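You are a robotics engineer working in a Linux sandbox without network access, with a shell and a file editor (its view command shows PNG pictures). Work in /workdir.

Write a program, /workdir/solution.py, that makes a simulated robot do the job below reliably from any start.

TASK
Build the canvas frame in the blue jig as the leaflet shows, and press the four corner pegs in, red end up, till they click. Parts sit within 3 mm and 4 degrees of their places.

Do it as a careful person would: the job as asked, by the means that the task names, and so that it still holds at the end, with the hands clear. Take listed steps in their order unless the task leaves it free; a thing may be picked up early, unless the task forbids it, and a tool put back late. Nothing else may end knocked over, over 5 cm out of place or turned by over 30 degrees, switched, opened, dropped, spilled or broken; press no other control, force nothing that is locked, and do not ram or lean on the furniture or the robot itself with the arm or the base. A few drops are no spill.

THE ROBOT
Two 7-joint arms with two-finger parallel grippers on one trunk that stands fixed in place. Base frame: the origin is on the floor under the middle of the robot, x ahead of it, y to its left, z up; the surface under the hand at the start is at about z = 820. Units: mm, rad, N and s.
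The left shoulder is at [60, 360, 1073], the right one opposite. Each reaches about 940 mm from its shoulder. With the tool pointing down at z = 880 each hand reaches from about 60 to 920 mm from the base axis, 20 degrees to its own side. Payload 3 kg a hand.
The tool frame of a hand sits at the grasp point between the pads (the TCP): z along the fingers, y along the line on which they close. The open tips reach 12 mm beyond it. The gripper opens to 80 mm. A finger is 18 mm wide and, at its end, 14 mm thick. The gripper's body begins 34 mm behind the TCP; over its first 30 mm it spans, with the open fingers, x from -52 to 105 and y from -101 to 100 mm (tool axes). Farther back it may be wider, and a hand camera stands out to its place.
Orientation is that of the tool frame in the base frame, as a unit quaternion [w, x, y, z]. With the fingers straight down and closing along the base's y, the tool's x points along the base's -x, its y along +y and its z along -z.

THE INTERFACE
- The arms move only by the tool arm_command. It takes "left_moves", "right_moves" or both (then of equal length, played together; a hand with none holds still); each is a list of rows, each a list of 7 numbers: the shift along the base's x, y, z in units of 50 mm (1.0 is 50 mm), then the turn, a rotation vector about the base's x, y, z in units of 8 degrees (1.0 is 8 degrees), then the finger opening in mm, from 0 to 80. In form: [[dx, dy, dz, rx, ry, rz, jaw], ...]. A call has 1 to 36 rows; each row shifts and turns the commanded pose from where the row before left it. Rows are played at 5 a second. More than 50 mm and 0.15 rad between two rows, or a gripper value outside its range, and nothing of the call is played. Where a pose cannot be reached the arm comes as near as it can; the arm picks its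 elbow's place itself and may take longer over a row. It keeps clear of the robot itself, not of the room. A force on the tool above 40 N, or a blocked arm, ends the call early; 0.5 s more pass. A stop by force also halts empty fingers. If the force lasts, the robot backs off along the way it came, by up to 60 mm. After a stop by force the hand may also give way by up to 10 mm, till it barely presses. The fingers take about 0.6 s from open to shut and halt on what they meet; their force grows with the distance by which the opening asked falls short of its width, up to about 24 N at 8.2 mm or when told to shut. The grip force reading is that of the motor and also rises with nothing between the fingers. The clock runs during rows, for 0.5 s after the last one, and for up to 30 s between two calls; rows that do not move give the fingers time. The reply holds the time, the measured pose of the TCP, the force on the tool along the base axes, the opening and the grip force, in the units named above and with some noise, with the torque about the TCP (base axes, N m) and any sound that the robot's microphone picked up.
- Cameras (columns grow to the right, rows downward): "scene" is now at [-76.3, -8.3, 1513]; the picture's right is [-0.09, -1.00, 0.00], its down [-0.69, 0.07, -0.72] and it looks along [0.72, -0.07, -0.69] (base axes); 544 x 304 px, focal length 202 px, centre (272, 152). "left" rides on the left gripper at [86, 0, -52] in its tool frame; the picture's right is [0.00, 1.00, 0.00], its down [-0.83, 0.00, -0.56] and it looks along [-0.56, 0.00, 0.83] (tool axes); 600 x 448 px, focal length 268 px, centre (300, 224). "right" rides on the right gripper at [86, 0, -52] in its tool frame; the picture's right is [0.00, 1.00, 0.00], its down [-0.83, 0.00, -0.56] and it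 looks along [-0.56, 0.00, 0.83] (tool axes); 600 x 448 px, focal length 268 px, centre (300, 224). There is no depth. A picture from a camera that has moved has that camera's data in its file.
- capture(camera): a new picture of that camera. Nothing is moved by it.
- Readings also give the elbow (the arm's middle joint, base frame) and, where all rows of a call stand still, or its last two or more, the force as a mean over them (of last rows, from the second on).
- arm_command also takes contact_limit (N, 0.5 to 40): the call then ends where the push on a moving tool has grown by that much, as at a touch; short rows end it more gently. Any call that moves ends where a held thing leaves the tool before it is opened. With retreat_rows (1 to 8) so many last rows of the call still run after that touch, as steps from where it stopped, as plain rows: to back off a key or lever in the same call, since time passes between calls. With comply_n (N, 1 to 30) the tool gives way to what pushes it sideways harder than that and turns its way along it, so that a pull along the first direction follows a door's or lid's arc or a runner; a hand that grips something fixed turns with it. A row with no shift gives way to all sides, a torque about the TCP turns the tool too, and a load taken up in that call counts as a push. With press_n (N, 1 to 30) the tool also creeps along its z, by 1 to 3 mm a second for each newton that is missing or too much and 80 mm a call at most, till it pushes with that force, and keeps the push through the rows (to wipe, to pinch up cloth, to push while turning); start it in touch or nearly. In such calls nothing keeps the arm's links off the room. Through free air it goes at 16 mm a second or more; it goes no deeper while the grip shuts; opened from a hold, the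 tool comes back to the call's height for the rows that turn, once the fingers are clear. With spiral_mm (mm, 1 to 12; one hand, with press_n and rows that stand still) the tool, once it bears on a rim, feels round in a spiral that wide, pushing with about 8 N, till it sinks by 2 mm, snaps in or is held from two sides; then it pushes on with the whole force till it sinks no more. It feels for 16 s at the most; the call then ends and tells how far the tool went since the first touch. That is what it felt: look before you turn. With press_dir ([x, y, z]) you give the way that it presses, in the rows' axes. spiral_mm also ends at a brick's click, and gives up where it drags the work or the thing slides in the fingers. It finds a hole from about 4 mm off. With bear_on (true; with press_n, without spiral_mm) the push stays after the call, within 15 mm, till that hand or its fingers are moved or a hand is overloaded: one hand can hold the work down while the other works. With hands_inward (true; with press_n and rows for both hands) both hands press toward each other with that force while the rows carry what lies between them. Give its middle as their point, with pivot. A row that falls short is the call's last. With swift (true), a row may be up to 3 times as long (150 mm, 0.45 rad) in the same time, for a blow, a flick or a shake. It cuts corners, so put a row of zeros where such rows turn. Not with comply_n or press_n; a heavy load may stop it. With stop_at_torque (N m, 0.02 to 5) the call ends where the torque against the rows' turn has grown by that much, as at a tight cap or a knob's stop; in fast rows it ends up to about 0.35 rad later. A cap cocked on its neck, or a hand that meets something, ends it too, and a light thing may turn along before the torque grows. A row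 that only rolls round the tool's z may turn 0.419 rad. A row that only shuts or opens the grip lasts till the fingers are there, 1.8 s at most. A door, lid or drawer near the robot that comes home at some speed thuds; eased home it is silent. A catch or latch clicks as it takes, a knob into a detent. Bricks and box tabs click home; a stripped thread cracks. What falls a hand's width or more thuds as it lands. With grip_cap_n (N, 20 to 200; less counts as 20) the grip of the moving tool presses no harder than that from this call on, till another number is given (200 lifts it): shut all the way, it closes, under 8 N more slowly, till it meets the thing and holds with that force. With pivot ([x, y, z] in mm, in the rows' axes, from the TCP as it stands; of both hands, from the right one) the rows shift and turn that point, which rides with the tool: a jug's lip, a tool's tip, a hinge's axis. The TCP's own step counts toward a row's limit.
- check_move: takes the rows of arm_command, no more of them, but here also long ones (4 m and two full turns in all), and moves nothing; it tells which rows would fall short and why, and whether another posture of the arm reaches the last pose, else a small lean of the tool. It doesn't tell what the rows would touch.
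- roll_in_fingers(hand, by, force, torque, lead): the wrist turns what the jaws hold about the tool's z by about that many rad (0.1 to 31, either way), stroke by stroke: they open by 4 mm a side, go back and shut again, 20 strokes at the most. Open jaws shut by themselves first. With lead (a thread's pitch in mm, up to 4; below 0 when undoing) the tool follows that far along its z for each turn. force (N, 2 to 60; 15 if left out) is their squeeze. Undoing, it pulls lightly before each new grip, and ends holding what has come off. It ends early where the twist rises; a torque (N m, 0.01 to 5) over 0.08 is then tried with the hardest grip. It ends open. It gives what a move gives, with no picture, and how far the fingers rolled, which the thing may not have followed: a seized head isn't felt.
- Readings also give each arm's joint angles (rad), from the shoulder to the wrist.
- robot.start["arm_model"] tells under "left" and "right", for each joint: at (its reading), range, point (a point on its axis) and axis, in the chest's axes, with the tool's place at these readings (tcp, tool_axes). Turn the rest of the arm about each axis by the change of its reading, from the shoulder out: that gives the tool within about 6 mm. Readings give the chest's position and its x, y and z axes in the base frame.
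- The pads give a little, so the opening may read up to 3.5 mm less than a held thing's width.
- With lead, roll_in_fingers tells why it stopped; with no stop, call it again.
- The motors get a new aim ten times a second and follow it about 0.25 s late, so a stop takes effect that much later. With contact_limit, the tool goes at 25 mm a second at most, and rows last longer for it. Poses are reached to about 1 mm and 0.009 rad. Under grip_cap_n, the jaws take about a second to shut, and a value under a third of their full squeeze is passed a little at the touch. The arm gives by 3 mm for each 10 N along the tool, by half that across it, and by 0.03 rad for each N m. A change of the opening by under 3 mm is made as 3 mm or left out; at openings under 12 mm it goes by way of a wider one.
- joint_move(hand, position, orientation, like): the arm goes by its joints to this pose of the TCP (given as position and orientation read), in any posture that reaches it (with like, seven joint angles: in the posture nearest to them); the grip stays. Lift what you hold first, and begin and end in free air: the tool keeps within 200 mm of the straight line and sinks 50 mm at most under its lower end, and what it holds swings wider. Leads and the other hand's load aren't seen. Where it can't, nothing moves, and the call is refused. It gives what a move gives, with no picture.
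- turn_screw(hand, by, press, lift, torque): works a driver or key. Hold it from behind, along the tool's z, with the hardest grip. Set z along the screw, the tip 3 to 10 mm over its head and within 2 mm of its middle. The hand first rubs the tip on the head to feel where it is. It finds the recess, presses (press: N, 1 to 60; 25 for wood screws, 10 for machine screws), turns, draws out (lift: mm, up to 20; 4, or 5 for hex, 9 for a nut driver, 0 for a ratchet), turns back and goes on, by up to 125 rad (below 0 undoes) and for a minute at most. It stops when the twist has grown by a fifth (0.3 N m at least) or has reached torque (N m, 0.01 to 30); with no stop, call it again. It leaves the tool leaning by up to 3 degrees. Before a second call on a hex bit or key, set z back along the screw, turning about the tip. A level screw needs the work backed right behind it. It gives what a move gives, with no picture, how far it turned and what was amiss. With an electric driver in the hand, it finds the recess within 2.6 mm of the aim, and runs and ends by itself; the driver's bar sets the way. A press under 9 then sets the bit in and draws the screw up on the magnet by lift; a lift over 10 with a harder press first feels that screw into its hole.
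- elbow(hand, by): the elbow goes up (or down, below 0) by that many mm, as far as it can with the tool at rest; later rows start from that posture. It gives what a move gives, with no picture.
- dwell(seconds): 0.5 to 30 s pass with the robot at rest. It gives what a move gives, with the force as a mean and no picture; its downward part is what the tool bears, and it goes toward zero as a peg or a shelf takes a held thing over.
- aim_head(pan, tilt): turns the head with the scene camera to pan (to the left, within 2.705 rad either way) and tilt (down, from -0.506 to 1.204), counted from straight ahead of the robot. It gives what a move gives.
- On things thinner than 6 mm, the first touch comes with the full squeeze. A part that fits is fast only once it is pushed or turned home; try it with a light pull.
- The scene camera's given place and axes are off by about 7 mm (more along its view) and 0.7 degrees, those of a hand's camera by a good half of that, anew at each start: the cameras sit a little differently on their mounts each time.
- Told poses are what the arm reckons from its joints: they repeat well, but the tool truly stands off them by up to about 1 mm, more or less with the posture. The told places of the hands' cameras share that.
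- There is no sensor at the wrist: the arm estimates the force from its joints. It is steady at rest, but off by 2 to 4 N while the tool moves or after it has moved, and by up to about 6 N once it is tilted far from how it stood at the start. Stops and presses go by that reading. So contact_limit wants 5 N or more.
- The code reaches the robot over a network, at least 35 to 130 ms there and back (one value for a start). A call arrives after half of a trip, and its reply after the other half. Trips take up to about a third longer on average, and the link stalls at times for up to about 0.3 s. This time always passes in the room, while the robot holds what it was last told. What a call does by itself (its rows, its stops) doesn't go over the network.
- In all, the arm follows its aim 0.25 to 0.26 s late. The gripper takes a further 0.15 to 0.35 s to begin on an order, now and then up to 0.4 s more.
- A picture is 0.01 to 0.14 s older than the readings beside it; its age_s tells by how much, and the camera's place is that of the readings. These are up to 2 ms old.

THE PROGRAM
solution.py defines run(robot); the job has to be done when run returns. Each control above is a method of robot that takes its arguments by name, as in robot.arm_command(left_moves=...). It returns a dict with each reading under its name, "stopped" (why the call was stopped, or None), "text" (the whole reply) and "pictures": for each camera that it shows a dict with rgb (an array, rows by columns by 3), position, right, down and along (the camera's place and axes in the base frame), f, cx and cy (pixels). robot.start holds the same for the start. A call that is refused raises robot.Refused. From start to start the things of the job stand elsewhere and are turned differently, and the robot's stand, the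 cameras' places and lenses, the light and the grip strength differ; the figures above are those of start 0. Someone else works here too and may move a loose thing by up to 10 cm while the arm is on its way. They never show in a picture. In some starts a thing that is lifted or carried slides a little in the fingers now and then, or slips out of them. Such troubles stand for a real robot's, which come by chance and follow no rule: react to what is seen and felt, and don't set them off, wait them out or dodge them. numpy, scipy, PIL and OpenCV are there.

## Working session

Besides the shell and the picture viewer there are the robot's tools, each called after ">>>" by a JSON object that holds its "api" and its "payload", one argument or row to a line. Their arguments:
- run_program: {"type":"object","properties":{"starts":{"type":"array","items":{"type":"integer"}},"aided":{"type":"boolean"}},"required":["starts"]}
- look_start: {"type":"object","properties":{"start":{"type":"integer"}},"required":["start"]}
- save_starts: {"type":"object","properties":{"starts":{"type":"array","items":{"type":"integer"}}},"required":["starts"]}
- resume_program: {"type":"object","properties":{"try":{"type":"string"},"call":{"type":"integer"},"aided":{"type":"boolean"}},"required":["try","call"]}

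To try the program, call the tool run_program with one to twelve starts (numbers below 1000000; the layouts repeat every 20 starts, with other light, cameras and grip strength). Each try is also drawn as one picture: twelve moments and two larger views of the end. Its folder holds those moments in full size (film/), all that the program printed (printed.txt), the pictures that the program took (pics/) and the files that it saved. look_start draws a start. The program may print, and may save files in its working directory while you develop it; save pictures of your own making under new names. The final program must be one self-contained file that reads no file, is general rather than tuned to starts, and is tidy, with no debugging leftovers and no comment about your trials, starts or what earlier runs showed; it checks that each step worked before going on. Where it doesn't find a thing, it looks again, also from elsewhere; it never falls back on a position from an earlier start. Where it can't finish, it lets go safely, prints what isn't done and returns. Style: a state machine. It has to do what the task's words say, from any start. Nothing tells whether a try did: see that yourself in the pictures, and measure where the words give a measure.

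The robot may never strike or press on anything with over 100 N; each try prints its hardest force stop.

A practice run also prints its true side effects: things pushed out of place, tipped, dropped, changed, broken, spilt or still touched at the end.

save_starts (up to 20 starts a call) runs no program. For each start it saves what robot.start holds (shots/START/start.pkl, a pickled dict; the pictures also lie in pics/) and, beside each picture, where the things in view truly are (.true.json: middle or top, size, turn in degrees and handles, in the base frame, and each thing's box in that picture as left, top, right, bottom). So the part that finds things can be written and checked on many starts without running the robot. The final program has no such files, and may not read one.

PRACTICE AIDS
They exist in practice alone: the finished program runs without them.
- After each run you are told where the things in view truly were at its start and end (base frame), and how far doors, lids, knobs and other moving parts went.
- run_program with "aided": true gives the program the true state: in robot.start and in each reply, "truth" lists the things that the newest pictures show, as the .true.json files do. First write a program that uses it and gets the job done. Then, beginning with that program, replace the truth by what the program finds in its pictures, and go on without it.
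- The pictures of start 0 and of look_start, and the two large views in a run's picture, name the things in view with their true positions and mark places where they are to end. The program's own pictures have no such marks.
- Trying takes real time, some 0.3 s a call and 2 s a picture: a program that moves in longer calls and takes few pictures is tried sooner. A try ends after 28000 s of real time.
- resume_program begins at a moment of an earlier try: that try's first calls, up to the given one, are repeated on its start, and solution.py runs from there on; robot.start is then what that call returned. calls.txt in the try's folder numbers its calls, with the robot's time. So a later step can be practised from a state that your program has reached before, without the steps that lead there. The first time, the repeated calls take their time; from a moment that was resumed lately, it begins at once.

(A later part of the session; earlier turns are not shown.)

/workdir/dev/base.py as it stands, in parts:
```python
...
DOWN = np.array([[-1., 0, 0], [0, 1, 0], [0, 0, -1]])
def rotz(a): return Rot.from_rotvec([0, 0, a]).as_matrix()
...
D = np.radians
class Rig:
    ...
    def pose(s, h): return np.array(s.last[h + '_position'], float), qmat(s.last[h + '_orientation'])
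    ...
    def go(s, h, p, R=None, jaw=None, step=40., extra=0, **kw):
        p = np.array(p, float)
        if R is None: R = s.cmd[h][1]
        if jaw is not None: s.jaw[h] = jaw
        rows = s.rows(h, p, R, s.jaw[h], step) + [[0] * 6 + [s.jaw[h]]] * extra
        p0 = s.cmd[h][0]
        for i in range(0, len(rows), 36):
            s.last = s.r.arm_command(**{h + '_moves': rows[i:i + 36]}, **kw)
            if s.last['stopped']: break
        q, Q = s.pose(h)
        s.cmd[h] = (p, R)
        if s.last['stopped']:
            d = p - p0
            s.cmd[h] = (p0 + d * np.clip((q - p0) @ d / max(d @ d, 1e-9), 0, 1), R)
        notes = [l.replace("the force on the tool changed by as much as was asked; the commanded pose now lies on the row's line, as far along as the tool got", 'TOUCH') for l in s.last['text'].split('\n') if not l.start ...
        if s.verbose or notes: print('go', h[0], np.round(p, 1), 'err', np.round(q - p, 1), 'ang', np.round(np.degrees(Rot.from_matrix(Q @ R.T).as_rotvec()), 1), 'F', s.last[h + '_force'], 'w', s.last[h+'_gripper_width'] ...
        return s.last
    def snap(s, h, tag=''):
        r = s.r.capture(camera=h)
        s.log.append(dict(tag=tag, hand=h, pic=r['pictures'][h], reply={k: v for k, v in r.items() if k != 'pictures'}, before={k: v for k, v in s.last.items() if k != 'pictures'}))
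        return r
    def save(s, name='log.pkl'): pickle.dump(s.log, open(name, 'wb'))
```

View /workdir/view/m.png

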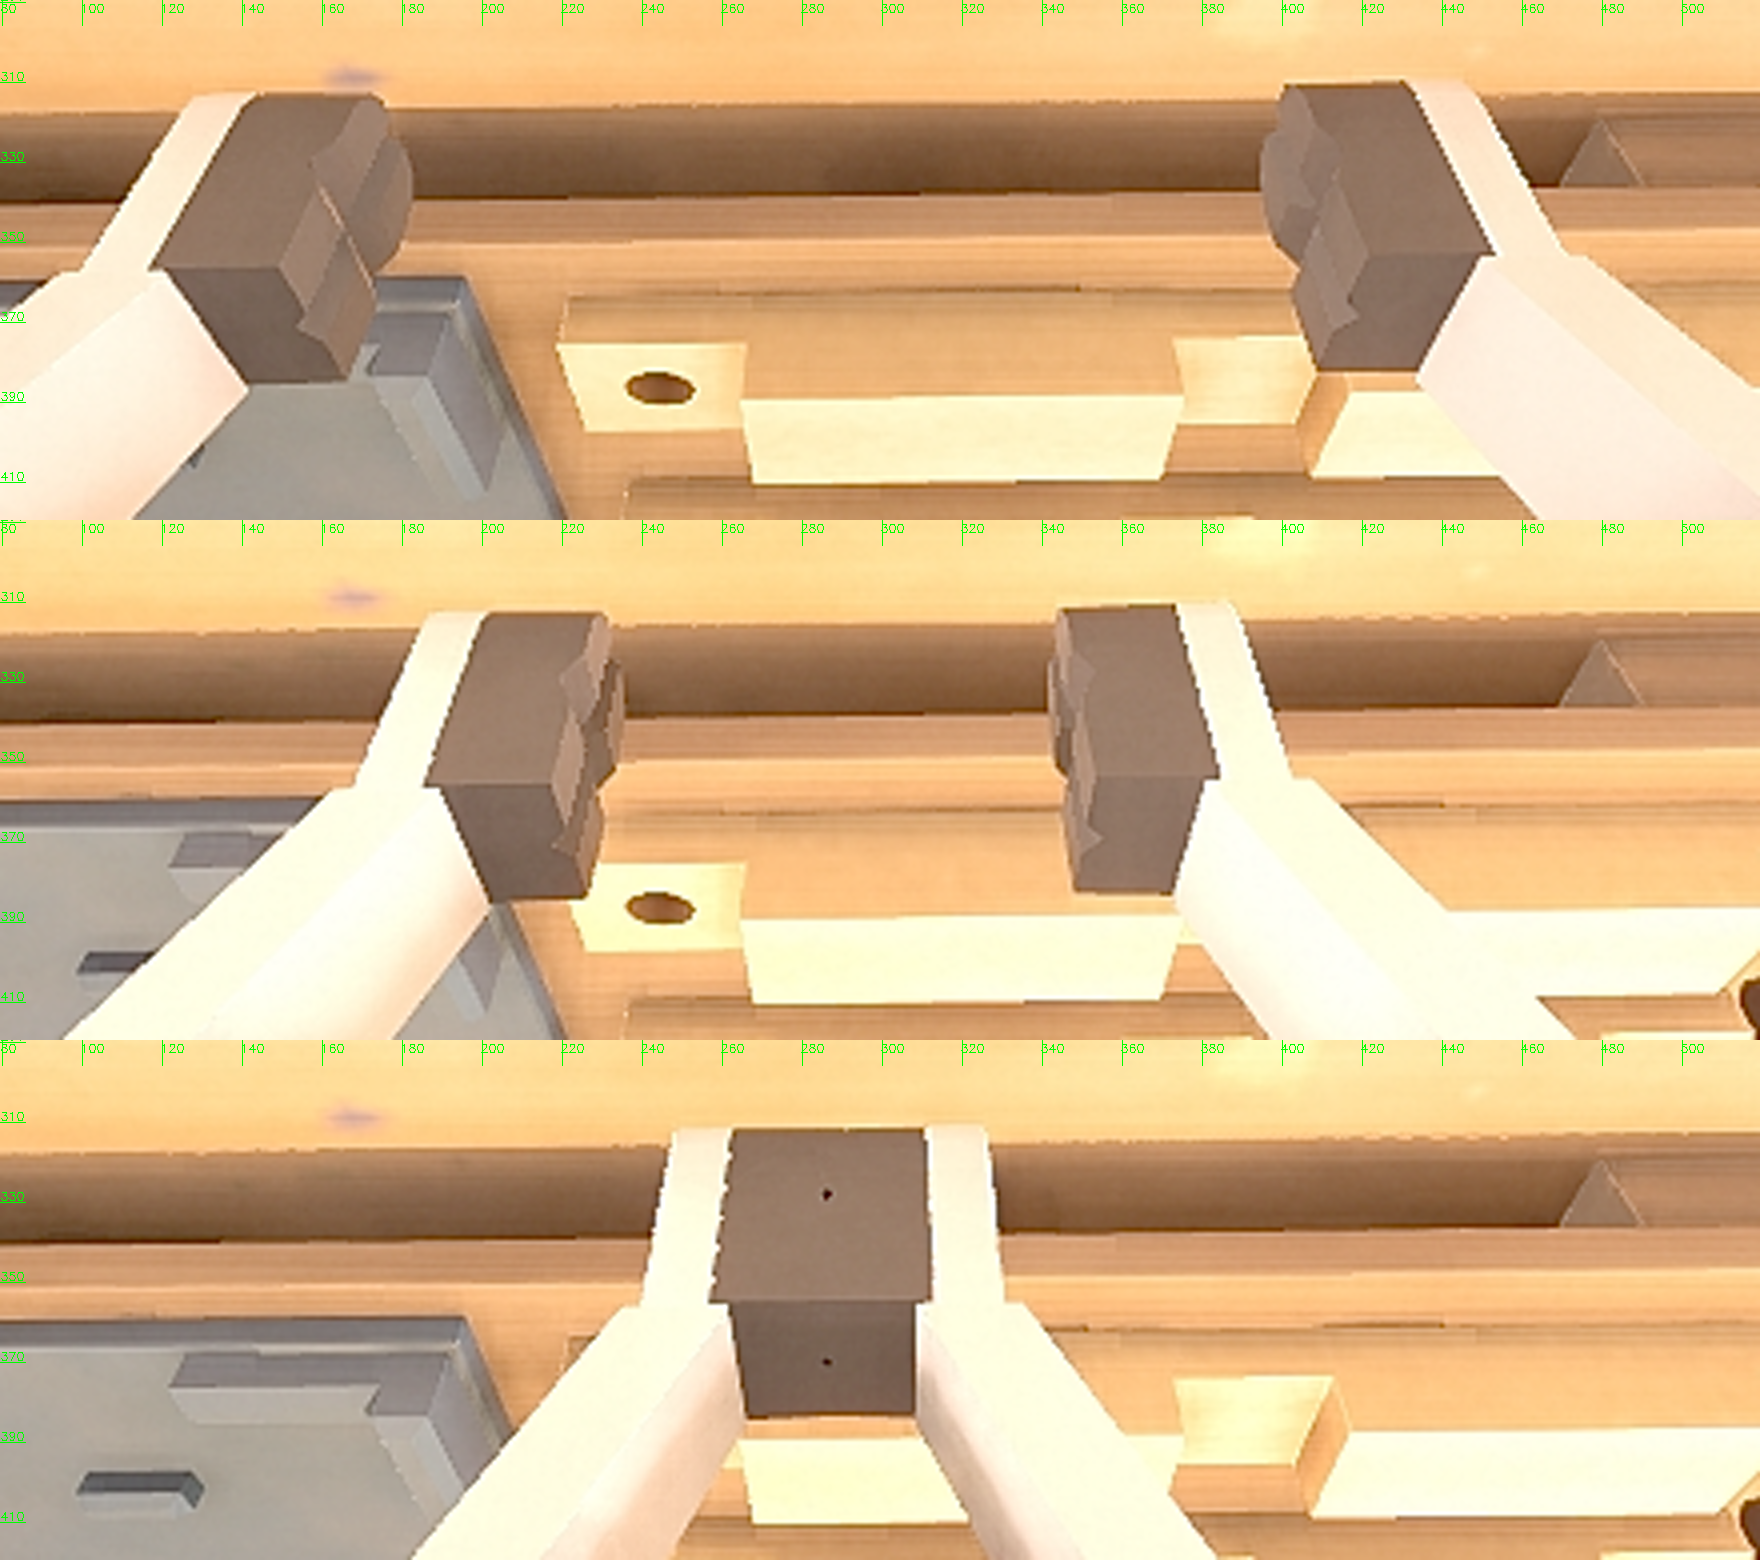

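```bash
cd /workdir; cat > dev/e4.py <<'EOF'
SH = {'left': np.array([60, 360.]), 'right': np.array([60, -360.])}
def run(robot):
    g = Rig(robot); g.verbose = False
    J = [t for t in robot.start['truth'] if t['name'] == 'squaring jig'][0]['centre']
    J = np.array([J[0], J[1], 0.])
    def find(r, name, near):
        c = [t for t in r['truth'] if name in t['name']]
        if not c: return None
        t = min(c, key=lambda t: np.linalg.norm(np.array(t['centre'])[:2] - near[:2]))
        return np.array(t['centre']), t['yaw'], t['tilt']
    def park(h): g.go(h, [g.cmd[h][0][0], g.cmd[h][0][1], max(g.cmd[h][0][2], 1000)]); g.go(h, [430, 470 * (1 if h == 'left' else -1), 1020], DOWN)
    def inhand(h, name, tag):
        r = g.snap(h, tag); p = g.pose(h)[0]; f = find(r, name, p - (0, 50 if 'long' in name else 0, 0))
        print('    ', tag, None if f is None else (np.round(f[0] - p, 1), f[1], f[2]), 'w', g.last[h + '_gripper_width'], 't', g.last['time'])
    def show(r): print('    ALL', [(t['name'][:6], (np.array(t['centre']) - J).astype(int).tolist(), int(t['yaw']), t['tilt']) for t in r['truth'] if any(w in t['name'] for w in ('bar', 'brace', 'peg', 'jig'))])
    park('right'); g.go('left', J + (-40, 200, 1060), DOWN); show(g.snap('left', 'survey')); park('left')
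    g.go('right', J + (-40, -200, 1060), DOWN); show(g.snap('right', 'survey')); park('right')
    cur = None
    jobs = [('long', (-3, 268), (74, 0), 'left'), ('long', (-78, 268), (-74, 0), 'left'), ('brace', (0, -265), (0, 0), 'right'), ('short', (0, -190), (0, 104), 'right'), ('short', (0, -340), (0, -104), 'right'),
            ('peg', (80, 189), (-74, -104), 'left'), ('peg', (80, 241), (74, 104), 'left'), ('peg', (80, 293), (-74, 104), 'left'), ('peg', (80, 345), (74, -104), 'left')]
    for name, src, dst, h in jobs:
        if cur and cur != h: park(cur)
        cur = h
        off = np.array([0, 50.45 if name == 'long' else 0, 0]); y0 = -90 if name in ('long', 'peg') else 0
        s = J + (src[0], src[1], 0); d = J + (dst[0], dst[1], 0) + off
        if np.linalg.norm(d[:2] - SH[h]) > 803: print('skip', name); continue
        w = {'long': 80, 'peg': 30}.get(name, 55); dz = {'long': 13.5, 'peg': 14}.get(name, 7)
        print(name, src); R = DOWN
        for z in (960, 920, 895, 895):
            g.go(h, np.r_[(s + R @ DOWN @ off)[:2], z], R, w); f = find(g.snap(h, 'pre'), name, s)
            if f is None: print('  unseen'); continue
            if np.linalg.norm(f[0][:2] - s[:2]) > 2: print('  MOVED', name, s - J, '->', f[0] - J, f[1], f[2], 'hand z', z, 't', g.last['time']); show(g.log[-1]['reply'])
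            elif z == 895: break
            s = f[0]; R = rotz(D((f[1] - y0 + 90) % 180 - 90)) @ DOWN if name != 'peg' else DOWN
        if f is None: continue
        p = s + R @ DOWN @ off + (0, 0, dz); p[2] = f[0][2] + dz
        g.go(h, p, R, step=8, contact_limit=10); g.go(h, g.cmd[h][0], R, 0, extra=2)
        inhand(h, name, 'gripped')
        g.go(h, np.r_[p[:2], 930], R); inhand(h, name, 'lifted')
        g.go(h, np.r_[d[:2], 930], DOWN); inhand(h, name, 'carried')
        seat = (861 if name != 'peg' else 872) + dz
        g.go(h, np.r_[d[:2], seat + 17], DOWN); inhand(h, name, 'over')
        f = find(g.log[-1]['reply'], name, g.pose(h)[0] - off)
        if f is not None and g.last[h + '_gripper_width'] > 5:
            e = d - off - f[0]
            if np.abs(e[:2]).max() > 1.2: print('  correct', e); d = d + e
            g.go(h, np.r_[d[:2], seat + 15], DOWN)
            g.go(h, np.r_[d[:2], seat - 4], DOWN, step=3, contact_limit=8); inhand(h, name, 'down')
        g.go(h, g.cmd[h][0], DOWN, {'long': 80, 'peg': 30}.get(name, 45), extra=2)
        g.go(h, np.r_[d[:2], 960], DOWN); f = find(g.snap(h, 'after'), name, d - off); print('     placed', f and (f[0] - J - (dst[0], dst[1], 0), f[1], f[2]))
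    g.go(cur, J + (-40, 100, 1060), DOWN); show(g.snap(cur, 'end')); park(cur)
    g.save()
EOF
cat dev/base.py dev/e4.py | sed "s/if s.verbose or notes:/notes = [n for n in notes if 'TOUCH' not in n or 'heard' in n]\n        if s.verbose or notes:/" > solution.py
```

```text
(no output)
```

>>> {"api": "run_program", "payload": {
  "starts": [0,1,2,3,5,6],
  "aided": true
}}

```text
start 0: the program ran to its end; ended at 177 s after 183 calls; force stops 0; side effects: none; picture: runs/006_start0/film.png
truly, at the start (base frame, mm): squaring jig middle [621.0, -50.0, 855.0], turned -90.0 degrees; long frame bar middle [543.0, 218.0, 855.0], turned -90.0 degrees; short frame bar middle [621.0, -240.0, 855.0], turned 0.0 degrees; long frame bar middle [618.0, 218.0, 855.0], turned -90.0 degrees; short frame bar middle [621.0, -390.0, 855.0], turned 0.0 degrees; cross brace middle [621.0, -315.0, 855.0], turned 0.0 degrees; corner peg middle [701.0, 295.0, 860.0], turned -90.0 degrees; corner peg middle [701.0, 243.0, 860.0], turned -90.0 degrees; corner peg middle [701.0, 191.0, 860.0], turned -90.0 degrees; corner peg middle [701.0, 139.0, 860.0], turned -90.0 degrees; filbert brush middle [948.0, 203.0, 964.0], turned 126.0 degrees; muller middle [773.0, 335.0, 872.0], turned -90.0 degrees; round brush middle [938.0, 165.0, 934.0], turned -162.0 degrees; glaze cup middle [843.0, 245.0, 863.0], turned -90.0 degrees; rinsing jar middle [843.0, 135.0, 870.0], turned -90.0 degrees; tube cap middle [634.0, 371.0, 841.0], turned 91.0 degrees
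truly, at the end (base frame, mm): squaring jig middle [621.0, -50.0, 855.0], turned -90.0 degrees; long frame bar middle [547.0, -50.0, 861.0], turned -90.0 degrees; short frame bar middle [621.0, -244.0, 855.0], turned -2.0 degrees; long frame bar middle [695.0, -50.0, 861.0], turned -90.0 degrees; short frame bar middle [621.0, -154.0, 861.0], turned 0.0 degrees; cross brace middle [621.0, -50.0, 866.0], turned -1.0 degrees; corner peg middle [701.0, 295.0, 860.0], turned -90.0 degrees; corner peg middle [547.0, 54.0, 872.0], turned -89.0 degrees; corner peg middle [695.0, 53.0, 872.0], turned -90.0 degrees; corner peg middle [547.0, -154.0, 873.0], turned -117.0 degrees; paint tube middle [538.0, 442.0, 831.0], turned 91.0 degrees; sponge middle [573.0, -525.0, 838.0]; paint tube middle [586.0, 442.0, 831.0], turned 91.0 degrees; tube cap middle [586.0, 371.0, 841.0], turned 91.0 degrees; paint tube middle [634.0, 442.0, 831.0], turned 91.0 degrees; tube cap middle [634.0, 371.0, 841.0], turned 91.0 degrees
truly, parts that move: studio bench spare tubes drawer slides from 0 (shut) to 523 (open) mm: 0 at the start, 0 to 0 on the way, 0 at the end; hair dryer power switch turns from 0 (shut) to 50 (open) degrees: -0 at the start, -0 to -0 on the way, -0 at the end
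gripped (array([-0.2, -1. , -6.9]), 0.0, 0) w 31.5 t 84.9
go r [ 621. -240.  930.] err [-0.7  0.  -0.4] ang [ 0.1 -0.1  0.1] F [-1.3, 0.4, -0.1] w 0.0 t 86.1 stopped in row 2 (right hand): the held thing left the tool; the commanded pose is now the measured one
     lifted (array([  0.7,  -4. , -74.6]), -2.0, 0) w 0.0 t 86.1
     carried (array([   1. , -299.1,  -74.7]), -2.0, 0) w 0.0 t 88.6
     over (array([   0.8, -298.1,  -30.5]), -2.0, 0) w 0.0 t 89.8
     placed (array([   0., -298.,  855.]), -2.0, 0)
short (0, -340)
     gripped (array([ 0.9, -0.3, -7.1]), 0.0, 0) w 31.5 t 102.2
     lifted (array([ 0.6,  0. , -6.6]), 0.0, 0) w 31.5 t 103.4
     carried (array([ 1.5,  0. , -7.5]), 0.0, 0) w 31.5 t 105.3
     over (array([ 1.3, -0.3, -7.8]), 0.0, 0) w 31.5 t 106.5
     down (array([ 1.2, -0.5, -6.5]), 0.0, 3) w 31.5 t 109.4
     placed (array([  1.,   0., 866.]), 0.0, 4)
peg (80, 189)
     gripped (array([  0.2,  -1. , -12.8]), -90.0, 1) w 10.8 t 125.3
     lifted (array([  0.4,  -1.1, -11.9]), -90.0, 1) w 10.8 t 126.5
     carried (array([ -0.8,  -1.1, -13.2]), -117.0, 0) w 10.8 t 129.0
     over (array([ -0.8,  -0.6, -13.1]), -117.0, 0) w 10.8 t 130.1
     down (array([  0.3,  -1.2, -12.4]), -117.0, 0) w 10.8 t 133.3
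     placed (array([  0.,  -1., 873.]), -117.0, 0)
peg (80, 241)
     gripped (array([  0.3,  -0.6, -14.3]), -90.0, 1) w 10.8 t 144.2
     lifted (array([ -0.5,   0. , -13.8]), -90.0, 1) w 10.8 t 145.3
     carried (array([ -0.3,  -0.7, -13.5]), -90.0, 1) w 10.8 t 146.8
     over (array([ -0.2,  -0.4, -14.3]), -90.0, 1) w 10.8 t 147.8
     down (array([ -0.1,  -0.8, -14. ]), -90.0, 1) w 10.8 t 151.1
     placed (array([  0.,  -1., 872.]), -90.0, 1)
peg (80, 293)
     gripped (array([  0.2,  -0.6, -13.4]), -90.0, 1) w 10.8 t 161.4
     lifted (array([  0.1,  -0.2, -13.4]), -90.0, 1) w 10.8 t 162.7
     carried (array([ -0.1,  -0.5, -12.9]), -90.0, 1) w 10.8 t 164.9
     over (array([  0.2,  -1. , -13.5]), -90.0, 1) w 10.8 t 165.8
  correct [   0.    2. -889.]
     down (array([ -0.1,  -0.9, -13.3]), -89.0, 1) w 10.8 t 169.0
     placed (array([  0.,   0., 872.]), -89.0, 1)
skip peg
    ALL [('squari', [0, 0, 855], -90, 0), ('long f', [-74, 0, 861], -90, 0), ('short ', [0, -194, 855], -2, 0), ('long f', [74, 0, 861], -90, 0), ('short ', [0, -104, 861], 0, 0), ('cross ', [0, 0, 866], -1, 3), ('corner', [80, 345, 860], -90, 0), ('corner', [-74, 104, 872], -89, 1), ('corner', [74, 103, 872], -90, 1), ('corner', [-74, -104, 873], -117, 0)]

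start 1: the program ran to its end; ended at 196 s after 207 calls; force stops 0; side effects: none; picture: runs/006_start1/film.png
truly, at the start (base frame, mm): squaring jig middle [571.0, -50.0, 855.0], turned -90.0 degrees; long frame bar middle [493.0, 218.0, 855.0], turned -90.0 degrees; short frame bar middle [571.0, -240.0, 855.0], turned 0.0 degrees; long frame bar middle [568.0, 218.0, 855.0], turned -90.0 degrees; short frame bar middle [571.0, -390.0, 855.0], turned 0.0 degrees; cross brace middle [571.0, -315.0, 855.0], turned 0.0 degrees; corner peg middle [651.0, 295.0, 860.0], turned -90.0 degrees; corner peg middle [651.0, 243.0, 860.0], turned -90.0 degrees; corner peg middle [651.0, 191.0, 860.0], turned -90.0 degrees; corner peg middle [651.0, 139.0, 860.0], turned -90.0 degrees; tube cap middle [488.0, 371.0, 841.0], turned 91.0 degrees; tube cap middle [536.0, 371.0, 841.0], turned 91.0 degrees; tube cap middle [584.0, 371.0, 841.0], turned 91.0 degrees; canvas frame leaflet middle [796.0, -194.0, 963.0], turned -88.0 degrees; muller middle [723.0, 335.0, 872.0], turned -90.0 degrees; paint tube middle [488.0, 442.0, 831.0], turned 91.0 degrees
truly, at the end (base frame, mm): squaring jig middle [571.0, -50.0, 855.0], turned -90.0 degrees; long frame bar middle [497.0, -50.0, 861.0], turned -90.0 degrees; short frame bar middle [571.0, 53.0, 861.0], turned 0.0 degrees; long frame bar middle [645.0, -51.0, 861.0], turned -90.0 degrees; short frame bar middle [571.0, -154.0, 861.0], turned 0.0 degrees; cross brace middle [571.0, -50.0, 861.0], turned 0.0 degrees; corner peg middle [645.0, -155.0, 873.0], turned -90.0 degrees; corner peg middle [497.0, 53.0, 872.0], turned -90.0 degrees; corner peg middle [645.0, 53.0, 872.0], turned -90.0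 degrees; corner peg middle [496.0, -154.0, 875.0], turned -89.0 degrees; paint tube middle [488.0, 442.0, 831.0], turned 91.0 degrees; sponge middle [523.0, -525.0, 838.0]; paint tube middle [536.0, 442.0, 831.0], turned 91.0 degrees; paint tube middle [584.0, 442.0, 831.0], turned 91.0 degrees; tube cap middle [584.0, 371.0, 841.0], turned 91.0 degrees; paint rag middle [521.0, -648.0, 821.0], its own corners [[453.0, -574.0, 821.0], [449.0, -712.0, 821.0], [587.0, -720.0, 821.0], [590.0, -582.0, 821.0]], 100% lying open
truly, parts that move: hair dryer power switch turns from 0 (shut) to 50 (open) degrees: -0 at the start, -0 to -0 on the way, -0 at the end; studio bench spare tubes drawer slides from 0 (shut) to 523 (open) mm: 0 at the start, 0 to 0 on the way, 0 at the end; brush washer start button slides from 0 (shut) to 4 (open) mm: -0 at the start, -0 to -0 on the way, -0 at the end
array([ 0.2,  0.4, -6.7]), 0.0, 0) w 31.3 t 84.7
     down (array([-0.4, -0.4, -6.3]), 0.0, 0) w 31.3 t 87.5
     placed (array([  0.,   0., 861.]), 0.0, 0)
short (0, -340)
     gripped (array([-0.6, -0.4, -6.8]), 0.0, 0) w 31.3 t 100.9
     lifted (array([-0.7, -0.4, -6.2]), 0.0, 0) w 31.3 t 102.0
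     carried (array([-0.6, -0.4, -6.8]), 0.0, 0) w 31.3 t 104.6
     over (array([-0.8, -0.6, -6.9]), 0.0, 0) w 31.3 t 106.5
     down (array([-1. , -0.2, -6.7]), 0.0, 0) w 31.3 t 109.6
     placed (array([ -1.,   0., 861.]), 0.0, 0)
peg (80, 189)
     gripped (array([ -0.2,   0. , -14.6]), -90.0, 0) w 10.6 t 125.2
     lifted (array([ -0.1,   0.1, -14.2]), -90.0, 0) w 10.6 t 126.3
     carried (array([ -0.8,  -0.6, -14.3]), -90.0, 0) w 10.6 t 128.8
     over (array([ -0.7,  -0.2, -14.6]), -90.0, 0) w 10.6 t 129.8
     down (array([ -0.8,  -0.3, -13.8]), -90.0, 0) w 10.6 t 132.3
     placed (array([ -1.,   0., 875.]), -89.0, 2)
peg (80, 241)
     gripped (array([ -0.2,  -0.3, -13.4]), -90.0, 1) w 10.8 t 144.0
     lifted (array([ -0.3,  -0.1, -13.3]), -90.0, 1) w 10.8 t 145.1
     carried (array([ -0.3,  -0.4, -13.3]), -90.0, 1) w 10.8 t 146.6
     over (array([ -0.5,   0. , -14.5]), -90.0, 0) w 10.8 t 147.5
     down (array([ -0.7,  -0.4, -13.1]), -90.0, 0) w 10.8 t 150.6
     placed (array([  0.,  -1., 872.]), -90.0, 0)
peg (80, 293)
     gripped (array([ -0.9,  -0.2, -14.8]), -90.0, 1) w 10.6 t 160.3
     lifted (array([ -1.3,   0.5, -14.8]), -90.0, 1) w 10.6 t 161.4
     carried (array([ -0.7,  -0.5, -14.6]), -90.0, 1) w 10.6 t 163.5
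     over (array([ -1.3,  -0.2, -14.5]), -90.0, 1) w 10.6 t 164.6
     down (array([ -0.5,  -0.3, -14.4]), -90.0, 1) w 10.6 t 167.7
     placed (array([  0.,  -1., 872.]), -90.0, 1)
peg (80, 345)
     gripped (array([ -0.2,  -0.2, -14.5]), -90.0, 0) w 10.6 t 177.5
     lifted (array([  0. ,   0.2, -14.2]), -90.0, 0) w 10.6 t 178.6
     carried (array([ -0.5,  -0.4, -14.7]), -90.0, 0) w 10.6 t 181.7
     over (array([ -0.1,   0. , -14.1]), -90.0, 0) w 10.6 t 182.7
     down (array([  0. ,  -0.4, -13.8]), -90.0, 1) w 10.6 t 185.6
     placed (array([  0.,  -1., 873.]), -90.0, 1)
    ALL [('squari', [0, 0, 855], -90, 0), ('long f', [-74, 0, 861], -90, 0), ('short ', [0, 103, 861], 0, 0), ('long f', [74, -1, 861], -90, 0), ('short ', [0, -104, 861], 0, 0), ('cross ', [0, 0, 861], 0, 0), ('corner', [74, -105, 873], -90, 1), ('corner', [-74, 103, 872], -90, 1), ('corner', [74, 103, 872], -90, 0), ('corner', [-75, -104, 875], -89, 2)]

start 2: the program ran to its end; ended at 203 s after 207 calls; force stops 0; side effects: none; picture: runs/006_start2/film.png
truly, at the start (base frame, mm): squaring jig middle [621.0, 50.0, 855.0], turned -90.0 degrees; long frame bar middle [543.0, 318.0, 855.0], turned -90.0 degrees; short frame bar middle [621.0, -140.0, 855.0], turned 0.0 degrees; long frame bar middle [618.0, 318.0, 855.0], turned -90.0 degrees; short frame bar middle [621.0, -290.0, 855.0], turned 0.0 degrees; cross brace middle [621.0, -215.0, 855.0], turned 0.0 degrees; corner peg middle [701.0, 395.0, 860.0], turned -90.0 degrees; corner peg middle [701.0, 343.0, 860.0], turned -90.0 degrees; corner peg middle [701.0, 291.0, 860.0], turned -90.0 degrees; corner peg middle [701.0, 239.0, 860.0], turned -90.0 degrees; canvas frame leaflet middle [848.0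, -89.0, 963.0], turned -87.0 degrees; sponge middle [573.0, -425.0, 838.0]; frame parts board middle [621.0, 50.0, 837.0], turned -90.0 degrees; tube cap middle [538.0, 471.0, 841.0], turned 91.0 degrees; hair dryer power switch middle [784.0, -527.0, 884.0], turned to -0.0 degrees (shut 0.0, open 50.0); tube cap middle [586.0, 471.0, 841.0], turned 91.0 degrees
truly, at the end (base frame, mm): squaring jig middle [621.0, 50.0, 855.0], turned -90.0 degrees; long frame bar middle [547.0, 50.0, 861.0], turned -90.0 degrees; short frame bar middle [621.0, 154.0, 861.0], turned 0.0 degrees; long frame bar middle [695.0, 50.0, 861.0], turned -90.0 degrees; short frame bar middle [621.0, -54.0, 861.0], turned 0.0 degrees; cross brace middle [621.0, 50.0, 861.0], turned 0.0 degrees; corner peg middle [695.0, -54.0, 872.0], turned -90.0 degrees; corner peg middle [547.0, 153.0, 872.0], turned -90.0 degrees; corner peg middle [695.0, 154.0, 872.0], turned -90.0 degrees; corner peg middle [547.0, -55.0, 872.0], turned -91.0 degrees; sponge middle [573.0, -425.0, 838.0]; tube cap middle [586.0, 471.0, 841.0], turned 91.0 degrees; paint tube middle [586.0, 542.0, 831.0], turned 91.0 degrees; paint rag middle [571.0, -548.0, 821.0], its own corners [[503.0, -474.0, 821.0], [499.0, -612.0, 821.0], [637.0, -620.0, 821.0], [640.0, -482.0, 821.0]], 100% lying open; tube cap middle [634.0, 471.0, 841.0], turned 91.0 degrees; paint tube middle [634.0, 542.0, 831.0], turned 91.0 degrees
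truly, parts that move: hair dryer power switch turns from 0 (shut) to 50 (open) degrees: -0 at the start, -0 to -0 on the way, -0 at the end; medium bottle pump slides from 0 (shut) to 14 (open) mm: -0 at the start, -0 to -0 on the way, -0 at the end; brush washer start button slides from 0 (shut) to 4 (open) mm: -0 at the start, -0 to -0 on the way, -0 at the end
(array([ 0.5,  0.4, -7.3]), 0.0, 0) w 31.1 t 90.4
     down (array([ 0.7, -0.3, -6.8]), 0.0, 0) w 31.1 t 93.7
     placed (array([  0.,   0., 861.]), 0.0, 0)
short (0, -340)
     gripped (array([ 0.1, -0.3, -6.6]), 0.0, 0) w 31.1 t 105.7
     lifted (array([ 0.2, -0.2, -6.4]), 0.0, 0) w 31.1 t 106.8
     carried (array([ 0.3,  0.8, -6.4]), 0.0, 0) w 31.1 t 108.8
     over (array([ 0. , -0.2, -6.5]), 0.0, 0) w 31.1 t 110.0
     down (array([ 0.1, -0.1, -6.5]), 0.0, 0) w 31.1 t 113.3
     placed (array([  0.,   0., 861.]), 0.0, 0)
peg (80, 189)
     gripped (array([  0.6,   0. , -14.4]), -90.0, 1) w 10.6 t 129.8
     lifted (array([  0.7,   0. , -13.6]), -90.0, 1) w 10.6 t 131.0
     carried (array([  0.3,   0. , -14.3]), -90.0, 1) w 10.6 t 133.5
     over (array([  0.4,   0.1, -15. ]), -90.0, 1) w 10.6 t 134.5
     down (array([  0.2,  -0.2, -13.9]), -91.0, 1) w 10.6 t 137.9
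     placed (array([  0.,  -1., 872.]), -91.0, 3)
peg (80, 241)
     gripped (array([  0.1,  -0.3, -14.1]), -90.0, 1) w 10.6 t 149.0
     lifted (array([  0.1,   0.2, -12.9]), -90.0, 1) w 10.6 t 150.1
     carried (array([ -0.2,  -0.3, -14.2]), -90.0, 1) w 10.6 t 151.7
     over (array([ -0.1,   0.5, -14.5]), -90.0, 1) w 10.6 t 152.9
     down (array([  0. ,   0.2, -14.1]), -90.0, 1) w 10.6 t 156.2
     placed (array([  0.,   0., 872.]), -90.0, 1)
peg (80, 293)
     gripped (array([  0.2,  -0.1, -14. ]), -90.0, 0) w 10.6 t 167.4
     lifted (array([  1. ,   0.2, -13.8]), -90.0, 0) w 10.6 t 168.5
     carried (array([ -0.1,  -0.8, -13.2]), -90.0, 0) w 10.6 t 170.7
     over (array([  0.4,  -0.4, -13.9]), -90.0, 0) w 10.6 t 171.7
     down (array([  0.2,  -0.4, -13.3]), -90.0, 0) w 10.6 t 174.7
     placed (array([  0.,  -1., 872.]), -90.0, 0)
peg (80, 345)
     gripped (array([  0.9,  -0.2, -14.7]), -90.0, 0) w 10.6 t 185.8
     lifted (array([  1. ,   0.4, -13.2]), -90.0, 0) w 10.6 t 187.0
     carried (array([  0.8,  -0.3, -13.9]), -90.0, 0) w 10.6 t 190.2
     over (array([  1. ,   0. , -14.6]), -90.0, 0) w 10.6 t 191.3
     down (array([  0.5,   0.2, -14.5]), -90.0, 0) w 10.6 t 194.3
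     placed (array([  0.,   0., 872.]), -90.0, 0)
    ALL [('squari', [0, 0, 855], -90, 0), ('long f', [-74, 0, 861], -90, 0), ('short ', [0, 104, 861], 0, 0), ('long f', [74, 0, 861], -90, 0), ('short ', [0, -104, 861], 0, 0), ('cross ', [0, 0, 861], 0, 0), ('corner', [74, -104, 872], -90, 0), ('corner', [-74, 103, 872], -90, 0), ('corner', [74, 104, 872], -90, 1), ('corner', [-74, -105, 872], -91, 3)]

start 3: the program ran to its end; ended at 169 s after 183 calls; force stops 1, the hardest at 40 N; side effects: none; picture: runs/006_start3/film.png
truly, at the start (base frame, mm): squaring jig middle [571.0, -100.0, 855.0], turned -90.0 degrees; long frame bar middle [493.0, 168.0, 855.0], turned -90.0 degrees; short frame bar middle [571.0, -290.0, 855.0], turned 0.0 degrees; long frame bar middle [568.0, 168.0, 855.0], turned -90.0 degrees; short frame bar middle [571.0, -440.0, 855.0], turned 0.0 degrees; cross brace middle [571.0, -365.0, 855.0], turned 0.0 degrees; corner peg middle [651.0, 245.0, 860.0], turned -90.0 degrees; corner peg middle [651.0, 193.0, 860.0], turned -90.0 degrees; corner peg middle [651.0, 141.0, 860.0], turned -90.0 degrees; corner peg middle [651.0, 89.0, 860.0], turned -90.0 degrees; canvas frame leaflet middle [778.0, -207.0, 963.0], turned -92.0 degrees; sponge middle [523.0, -575.0, 838.0]; tube cap middle [536.0, 321.0, 841.0], turned 91.0 degrees; tube cap middle [488.0, 321.0, 841.0], turned 91.0 degrees; tube cap middle [584.0, 321.0, 841.0], turned 91.0 degrees; frame parts board middle [571.0, -100.0, 837.0], turned -90.0 degrees
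truly, at the end (base frame, mm): squaring jig middle [571.0, -100.0, 855.0], turned -90.0 degrees; long frame bar middle [497.0, -100.0, 861.0], turned -90.0 degrees; short frame bar middle [571.0, 3.0, 866.0], turned 1.0 degrees; long frame bar middle [645.0, -100.0, 861.0], turned -90.0 degrees; short frame bar middle [571.0, -204.0, 861.0], turned 0.0 degrees; cross brace middle [571.0, -98.0, 866.0], turned 0.0 degrees; corner peg middle [651.0, 245.0, 860.0], turned -90.0 degrees; corner peg middle [497.0, 4.0, 874.0], turned -94.0 degrees; corner peg middle [645.0, 6.0, 874.0], turned -90.0 degrees; corner peg middle [651.0, 88.0, 860.0], turned -90.0 degrees; paint tube middle [488.0, 392.0, 831.0], turned 91.0 degrees; sponge middle [523.0, -575.0, 838.0]; paint tube middle [536.0, 392.0, 831.0], turned 91.0 degrees; paint tube middle [584.0, 392.0, 831.0], turned 91.0 degrees; tube cap middle [584.0, 321.0, 841.0], turned 91.0 degrees; paint dish middle [663.0, 525.0, 830.0], turned -90.0 degrees
truly, parts that move: hair dryer power switch turns from 0 (shut) to 50 (open) degrees: -0 at the start, -0 to -0 on the way, -0 at the end
 895.] err [-0.1 -1.4  0.8] ang [-0.1 -0.1  0.1] F [1.7, 0.8, 2.0] w 29.8 t 151.9 stops so far: 1, the hardest at 40 N
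go l [651. 193. 874.] err [-0.4 -1.2  0.4] ang [-0.1 -0.1  0.1] F [1.4, 1.4, 1.1] w 29.8 t 153.4 stops so far: 1, the hardest at 40 N
go l [651. 193. 874.] err [-0.4 -1.   0.1] ang [ 0.  -0.1  0.1] F [1.6, 2.4, 1.2] w 10.6 t 155.0 stops so far: 1, the hardest at 40 N
     gripped (array([  0.4,   0. , -13.1]), -90.0, 1) w 10.6 t 155.0
go l [651. 193. 930.] err [-0.7 -1.2  0.1] ang [-0.1 -0.1  0.1] F [0.6, -0.3, -0.1] w 10.6 t 156.1 stops so far: 1, the hardest at 40 N
     lifted (array([  0.7,   0.2, -14.1]), -90.0, 1) w 10.6 t 156.1
go l [497.   4. 930.] err [-0.1 -0.8  0.6] ang [ 0.  -0.1  0.1] F [0.7, -0.6, 2.0] w 10.6 t 158.1 stops so far: 1, the hardest at 40 N
     carried (array([  0.1,  -0.2, -13.6]), -90.0, 1) w 10.6 t 158.1
go l [497.   4. 903.] err [-0.2 -1.6  0.6] ang [-0.1 -0.2  0.1] F [0.7, 0.4, -0.8] w 10.6 t 159.0 stops so far: 1, the hardest at 40 N
     over (array([  0.2,   0.6, -14.6]), -90.0, 1) w 10.6 t 159.0
go l [497.   4. 901.] err [-0.4 -1.3  0.2] ang [-0.1 -0.1  0.1] F [1.1, 0.2, 0.0] w 10.6 t 159.9 stops so far: 1, the hardest at 40 N
go l [497.   4. 882.] err [-0.2 -1.3 13.6] ang [-0.1 -0.1  0.1] F [0.5, 0.2, 2.6] w 10.6 t 161.4 stops so far: 1, the hardest at 40 N
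     down (array([  0.2,   0.3, -13.6]), -90.0, 1) w 10.6 t 161.4
go l [497.    4.  895.6] err [-0.2 -1.3 -0.1] ang [-0.1 -0.1  0.1] F [0.7, -0.1, 1.7] w 29.6 t 163.0 stops so far: 1, the hardest at 40 N
go l [497.   4. 960.] err [-0.3 -0.8  0.8] ang [-0.1 -0.2  0.1] F [0.3, -0.4, 0.7] w 29.6 t 164.0 stops so far: 1, the hardest at 40 N
     placed (array([  0.,   0., 874.]), -94.0, 21)
skip peg
go l [ 531.    0. 1060.] err [-0.5 -1.  -0.5] ang [0.  0.  0.1] F [0.2, -0.1, 1.1] w 29.6 t 165.3 stops so far: 1, the hardest at 40 N
    ALL [('squari', [0, 0, 855], -90, 0), ('long f', [-74, 0, 861], -90, 0), ('short ', [0, 103, 866], 1, 16), ('long f', [74, 0, 861], -90, 0), ('short ', [0, -104, 861], 0, 0), ('cross ', [0, 2, 866], 0, 21), ('corner', [80, 345, 860], -90, 0), ('corner', [-74, 104, 874], -94, 21), ('corner', [74, 106, 874], -90, 10), ('corner', [80, 188, 860], -90, 0)]
go l [ 531.    0. 1060.] err [-0.5 -1.1 -0.5] ang [-0.1 -0.1  0.1] F [0.0, 0.0, 1.3] w 29.6 t 166.1 stops so far: 1, the hardest at 40 N
go l [ 430.  470. 1020.] err [-1.4 -0.4 -1. ] ang [-0.3 -0.2  0. ] F [0.9, -0.3, 0.3] w 29.6 t 169.3 stops so far: 1, the hardest at 40 N

start 5: the program ran to its end; ended at 178 s after 186 calls; force stops 0; side effects: none; picture: runs/006_start5/film.png
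truly, at the start (base frame, mm): squaring jig middle [621.0, -150.0, 855.0], turned -90.0 degrees; long frame bar middle [543.0, 118.0, 855.0], turned -90.0 degrees; short frame bar middle [621.0, -340.0, 855.0], turned 0.0 degrees; long frame bar middle [618.0, 118.0, 855.0], turned -90.0 degrees; short frame bar middle [621.0, -490.0, 855.0], turned 0.0 degrees; cross brace middle [621.0, -415.0, 855.0], turned 0.0 degrees; corner peg middle [701.0, 195.0, 860.0], turned -90.0 degrees; corner peg middle [701.0, 143.0, 860.0], turned -90.0 degrees; corner peg middle [701.0, 91.0, 860.0], turned -90.0 degrees; corner peg middle [701.0, 39.0, 860.0], turned -90.0 degrees; tube cap middle [634.0, 271.0, 841.0], turned 91.0 degrees; muller middle [773.0, 235.0, 872.0], turned -90.0 degrees; tube cap middle [586.0, 271.0, 841.0], turned 91.0 degrees; filbert brush middle [948.0, 103.0, 964.0], turned 126.0 degrees; tube cap middle [538.0, 271.0, 841.0], turned 91.0 degrees; medium bottle pump middle [960.0, 235.0, 983.0], slid to -0.0 (shut 0.0, open 14.0)
truly, at the end (base frame, mm): squaring jig middle [621.0, -150.0, 855.0], turned -90.0 degrees; long frame bar middle [547.0, -150.0, 861.0], turned -90.0 degrees; short frame bar middle [621.0, -46.0, 861.0], turned 0.0 degrees; long frame bar middle [695.0, -150.0, 861.0], turned -90.0 degrees; short frame bar middle [621.0, -253.0, 866.0], turned 0.0 degrees; cross brace middle [621.0, -149.0, 866.0], turned 0.0 degrees; corner peg middle [701.0, 195.0, 860.0], turned -90.0 degrees; corner peg middle [547.0, -46.0, 872.0], turned -90.0 degrees; corner peg middle [695.0, -46.0, 873.0], turned -89.0 degrees; corner peg middle [547.0, -255.0, 873.0], turned -91.0 degrees; paint tube middle [586.0, 342.0, 831.0],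 turned 91.0 degrees; sponge middle [573.0, -625.0, 838.0]; paint tube middle [634.0, 342.0, 831.0], turned 91.0 degrees; tube cap middle [586.0, 271.0, 841.0], turned 91.0 degrees; tube cap middle [634.0, 271.0, 841.0], turned 91.0 degrees; paint rag middle [571.0, -748.0, 821.0], its own corners [[503.0, -674.0, 821.0], [499.0, -812.0, 821.0], [637.0, -820.0, 821.0], [640.0, -682.0, 821.0]], 100% lying open
truly, parts that move: medium bottle pump slides from 0 (shut) to 14 (open) mm: -0 at the start, -0 to -0 on the way, -0 at the end; hair dryer power switch turns from 0 (shut) to 50 (open) degrees: -0 at the start, -0 to -0 on the way, -0 at the end
 0. , -6.3]), 0.0, 3) w 25.2 t 73.0
     placed (array([  0.,   2., 866.]), 0.0, 18)
short (0, -190)
     gripped (array([ 0.3, -0.4, -6.5]), 0.0, 0) w 31.2 t 84.7
     lifted (array([ 0.5,  0.2, -5.6]), 0.0, 0) w 31.2 t 85.8
     carried (array([-0.2,  0.4, -7. ]), 0.0, 0) w 31.2 t 88.1
     over (array([ 0.2, -0.3, -6.9]), 0.0, 0) w 31.2 t 89.2
     down (array([ 0.4, -0.4, -6.8]), 0.0, 0) w 31.2 t 92.3
     placed (array([  0.,   0., 861.]), 0.0, 0)
short (0, -340)
     gripped (array([ 0.4, -0.3, -6.8]), 0.0, 0) w 31.2 t 103.8
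     lifted (array([-0.5,  0. , -7.3]), 0.0, 0) w 31.2 t 105.0
     carried (array([ 0.7,  0.4, -7.5]), 0.0, 0) w 31.2 t 106.9
     over (array([-0.2, -0.4, -6.8]), 0.0, 0) w 31.2 t 108.0
     down (array([ 0.1, -0.4, -7.1]), 0.0, 0) w 31.2 t 110.6
     placed (array([  0.,   2., 866.]), 0.0, 17)
peg (80, 189)
     gripped (array([  0.5,  -0.1, -14.8]), -90.0, 1) w 10.7 t 125.9
     lifted (array([  0.1,  -0.2, -14.6]), -90.0, 0) w 10.7 t 127.0
     carried (array([  0.8,  -0.5, -14.7]), -91.0, 0) w 10.7 t 129.6
     over (array([  0.4,  -0.4, -15.3]), -91.0, 0) w 10.7 t 130.5
  correct [   0.    3. -888.]
     down (array([  0.4,   0. , -14. ]), -91.0, 0) w 10.7 t 133.3
     placed (array([  0.,   0., 873.]), -91.0, 20)
peg (80, 241)
     gripped (array([  0.5,   0.1, -13.9]), -90.0, 1) w 10.9 t 144.2
     lifted (array([ -0.3,   0.6, -13.2]), -90.0, 0) w 10.7 t 145.4
     carried (array([  0.9,  -0.5, -13.3]), -90.0, 0) w 10.7 t 146.9
     over (array([  0.6,   0.2, -13.7]), -90.0, 0) w 10.7 t 148.0
  correct [   0.    2. -890.]
     down (array([  1.1,   0.2, -13.2]), -89.0, 1) w 10.7 t 150.9
     placed (array([  0.,   0., 873.]), -89.0, 1)
peg (80, 293)
     gripped (array([  0.6,   0. , -14. ]), -90.0, 1) w 10.7 t 160.9
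     lifted (array([  1.2,   0.5, -13.8]), -90.0, 1) w 10.7 t 162.1
     carried (array([  0.8,   0.3, -13.7]), -90.0, 1) w 10.7 t 164.4
     over (array([  1.1,   0.3, -14.9]), -90.0, 1) w 10.7 t 165.3
  correct [   0.    2. -889.]
     down (array([  0.8,  -0.1, -14.6]), -90.0, 1) w 10.7 t 168.6
     placed (array([  0.,   0., 872.]), -90.0, 1)
skip peg
    ALL [('squari', [0, 0, 855], -90, 0), ('long f', [-74, 0, 861], -90, 0), ('short ', [0, 104, 861], 0, 0), ('long f', [74, 0, 861], -90, 0), ('short ', [0, -103, 866], 0, 16), ('cross ', [0, 1, 866], 0, 16), ('corner', [80, 345, 860], -90, 0), ('corner', [-74, 104, 872], -90, 1), ('corner', [74, 104, 873], -89, 1), ('corner', [-74, -105, 873], -91, 21)]

start 6: the program ran to its end; ended at 192 s after 207 calls; force stops 0; side effects: none; picture: runs/006_start6/film.png
truly, at the start (base frame, mm): squaring jig middle [571.0, -50.0, 855.0], turned -90.0 degrees; long frame bar middle [493.0, 218.0, 855.0], turned -90.0 degrees; short frame bar middle [571.0, -240.0, 855.0], turned 0.0 degrees; long frame bar middle [568.0, 218.0, 855.0], turned -90.0 degrees; short frame bar middle [571.0, -390.0, 855.0], turned 0.0 degrees; cross brace middle [571.0, -315.0, 855.0], turned 0.0 degrees; corner peg middle [651.0, 295.0, 860.0], turned -90.0 degrees; corner peg middle [651.0, 243.0, 860.0], turned -90.0 degrees; corner peg middle [651.0, 191.0, 860.0], turned -90.0 degrees; corner peg middle [651.0, 139.0, 860.0], turned -90.0 degrees; filbert brush middle [898.0, 203.0, 964.0], turned 126.0 degrees; round brush middle [888.0, 165.0, 934.0], turned -162.0 degrees; rinsing jar middle [793.0, 135.0, 870.0], turned -90.0 degrees; glaze cup middle [793.0, 245.0, 863.0], turned -90.0 degrees; canvas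 frame leaflet middle [786.0, -196.0, 963.0], turned -94.0 degrees; muller middle [723.0, 335.0, 872.0], turned -90.0 degrees
truly, at the end (base frame, mm): squaring jig middle [571.0, -50.0, 855.0], turned -90.0 degrees; long frame bar middle [497.0, -50.0, 861.0], turned -90.0 degrees; short frame bar middle [571.0, 53.0, 861.0], turned 0.0 degrees; long frame bar middle [645.0, -51.0, 861.0], turned -90.0 degrees; short frame bar middle [571.0, -154.0, 861.0], turned 0.0 degrees; cross brace middle [571.0, -51.0, 861.0], turned 0.0 degrees; corner peg middle [645.0, -155.0, 872.0], turned -62.0 degrees; corner peg middle [497.0, 53.0, 872.0], turned -90.0 degrees; corner peg middle [645.0, 53.0, 872.0], turned -90.0 degrees; corner peg middle [497.0, -154.0, 872.0], turned -90.0 degrees; paint tube middle [488.0, 442.0, 831.0], turned 91.0 degrees; sponge middle [523.0, -525.0, 838.0]; tube cap middle [488.0, 371.0, 841.0], turned 91.0 degrees; paint tube middle [536.0, 442.0, 831.0], turned 91.0 degrees; tube cap middle [536.0, 371.0, 841.0], turned 91.0 degrees; paint tube middle [584.0, 442.0, 831.0], turned 91.0 degrees
truly, parts that move: hair dryer power switch turns from 0 (shut) to 50 (open) degrees: -0 at the start, -0 to -0 on the way, -0 at the end
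(array([ 0.4,  0.1, -6.3]), 0.0, 0) w 31.3 t 83.0
     down (array([ 0. , -0.4, -6.4]), 0.0, 0) w 31.3 t 85.9
     placed (array([  0.,   0., 861.]), 0.0, 0)
short (0, -340)
     gripped (array([ 0.3, -0.4, -6.6]), 0.0, 0) w 31.3 t 98.0
     lifted (array([ 0.3, -0.4, -6.5]), 0.0, 0) w 31.3 t 99.1
     carried (array([ 0.8,  0.3, -6.4]), 0.0, 0) w 31.3 t 101.0
     over (array([ 0.3, -0.5, -7.5]), 0.0, 0) w 31.3 t 102.1
     down (array([ 0.9, -0.2, -6.6]), 0.0, 0) w 31.3 t 105.3
     placed (array([  0.,   0., 861.]), 0.0, 0)
peg (80, 189)
     gripped (array([ -0.5,  -0.4, -13.9]), -90.0, 1) w 10.8 t 121.5
     lifted (array([ -0.2,  -0.2, -13.3]), -90.0, 0) w 10.8 t 122.6
     carried (array([  0. ,  -0.5, -14.1]), -90.0, 0) w 10.8 t 125.0
     over (array([ -0.3,  -0.2, -14.1]), -90.0, 0) w 10.8 t 126.1
     down (array([ -0.4,   0.3, -13.7]), -90.0, 0) w 10.8 t 129.3
     placed (array([  0.,  -1., 872.]), -90.0, 0)
peg (80, 241)
     gripped (array([ -0.4,  -0.4, -14.3]), -90.0, 1) w 10.8 t 140.0
     lifted (array([ -0.3,  -0.4, -13.9]), -90.0, 1) w 10.8 t 141.1
     carried (array([ -0.1,  -1.6, -13.9]), -90.0, 0) w 10.8 t 142.6
     over (array([ -0.1,  -0.1, -13.7]), -90.0, 1) w 10.8 t 143.6
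     down (array([ -0.7,  -0.4, -14.3]), -90.0, 1) w 10.8 t 146.5
     placed (array([  0.,  -1., 872.]), -90.0, 1)
peg (80, 293)
     gripped (array([ -0.6,   0. , -14.1]), -90.0, 1) w 10.8 t 156.6
     lifted (array([ -1. ,   0.1, -14.6]), -90.0, 1) w 10.8 t 157.7
     carried (array([ -1.2,   0. , -14.1]), -90.0, 1) w 10.8 t 159.8
     over (array([ -0.5,  -0.3, -14.4]), -90.0, 1) w 10.8 t 160.8
     down (array([ -0.6,  -0.6, -14.1]), -90.0, 1) w 10.8 t 163.9
     placed (array([  0.,  -1., 872.]), -90.0, 1)
peg (80, 345)
     gripped (array([  0. ,   0. , -13.8]), -90.0, 1) w 10.8 t 173.9
     lifted (array([  0.2,   0. , -14.4]), -90.0, 1) w 10.8 t 175.0
     carried (array([ -0.8,  -0.5, -14.2]), -62.0, 1) w 10.8 t 178.1
     over (array([  0. ,   0.1, -13.9]), -62.0, 1) w 10.8 t 179.2
     down (array([  0.3,  -0.5, -14.4]), -62.0, 1) w 10.8 t 182.3
     placed (array([  0.,  -1., 872.]), -62.0, 1)
    ALL [('squari', [0, 0, 855], -90, 0), ('long f', [-74, 0, 861], -90, 0), ('short ', [0, 103, 861], 0, 0), ('long f', [74, -1, 861], -90, 0), ('short ', [0, -104, 861], 0, 0), ('cross ', [0, -1, 861], 0, 0), ('corner', [74, -105, 872], -62, 1), ('corner', [-74, 103, 872], -90, 1), ('corner', [74, 103, 872], -90, 1), ('corner', [-74, -104, 872], -90, 0)]
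```

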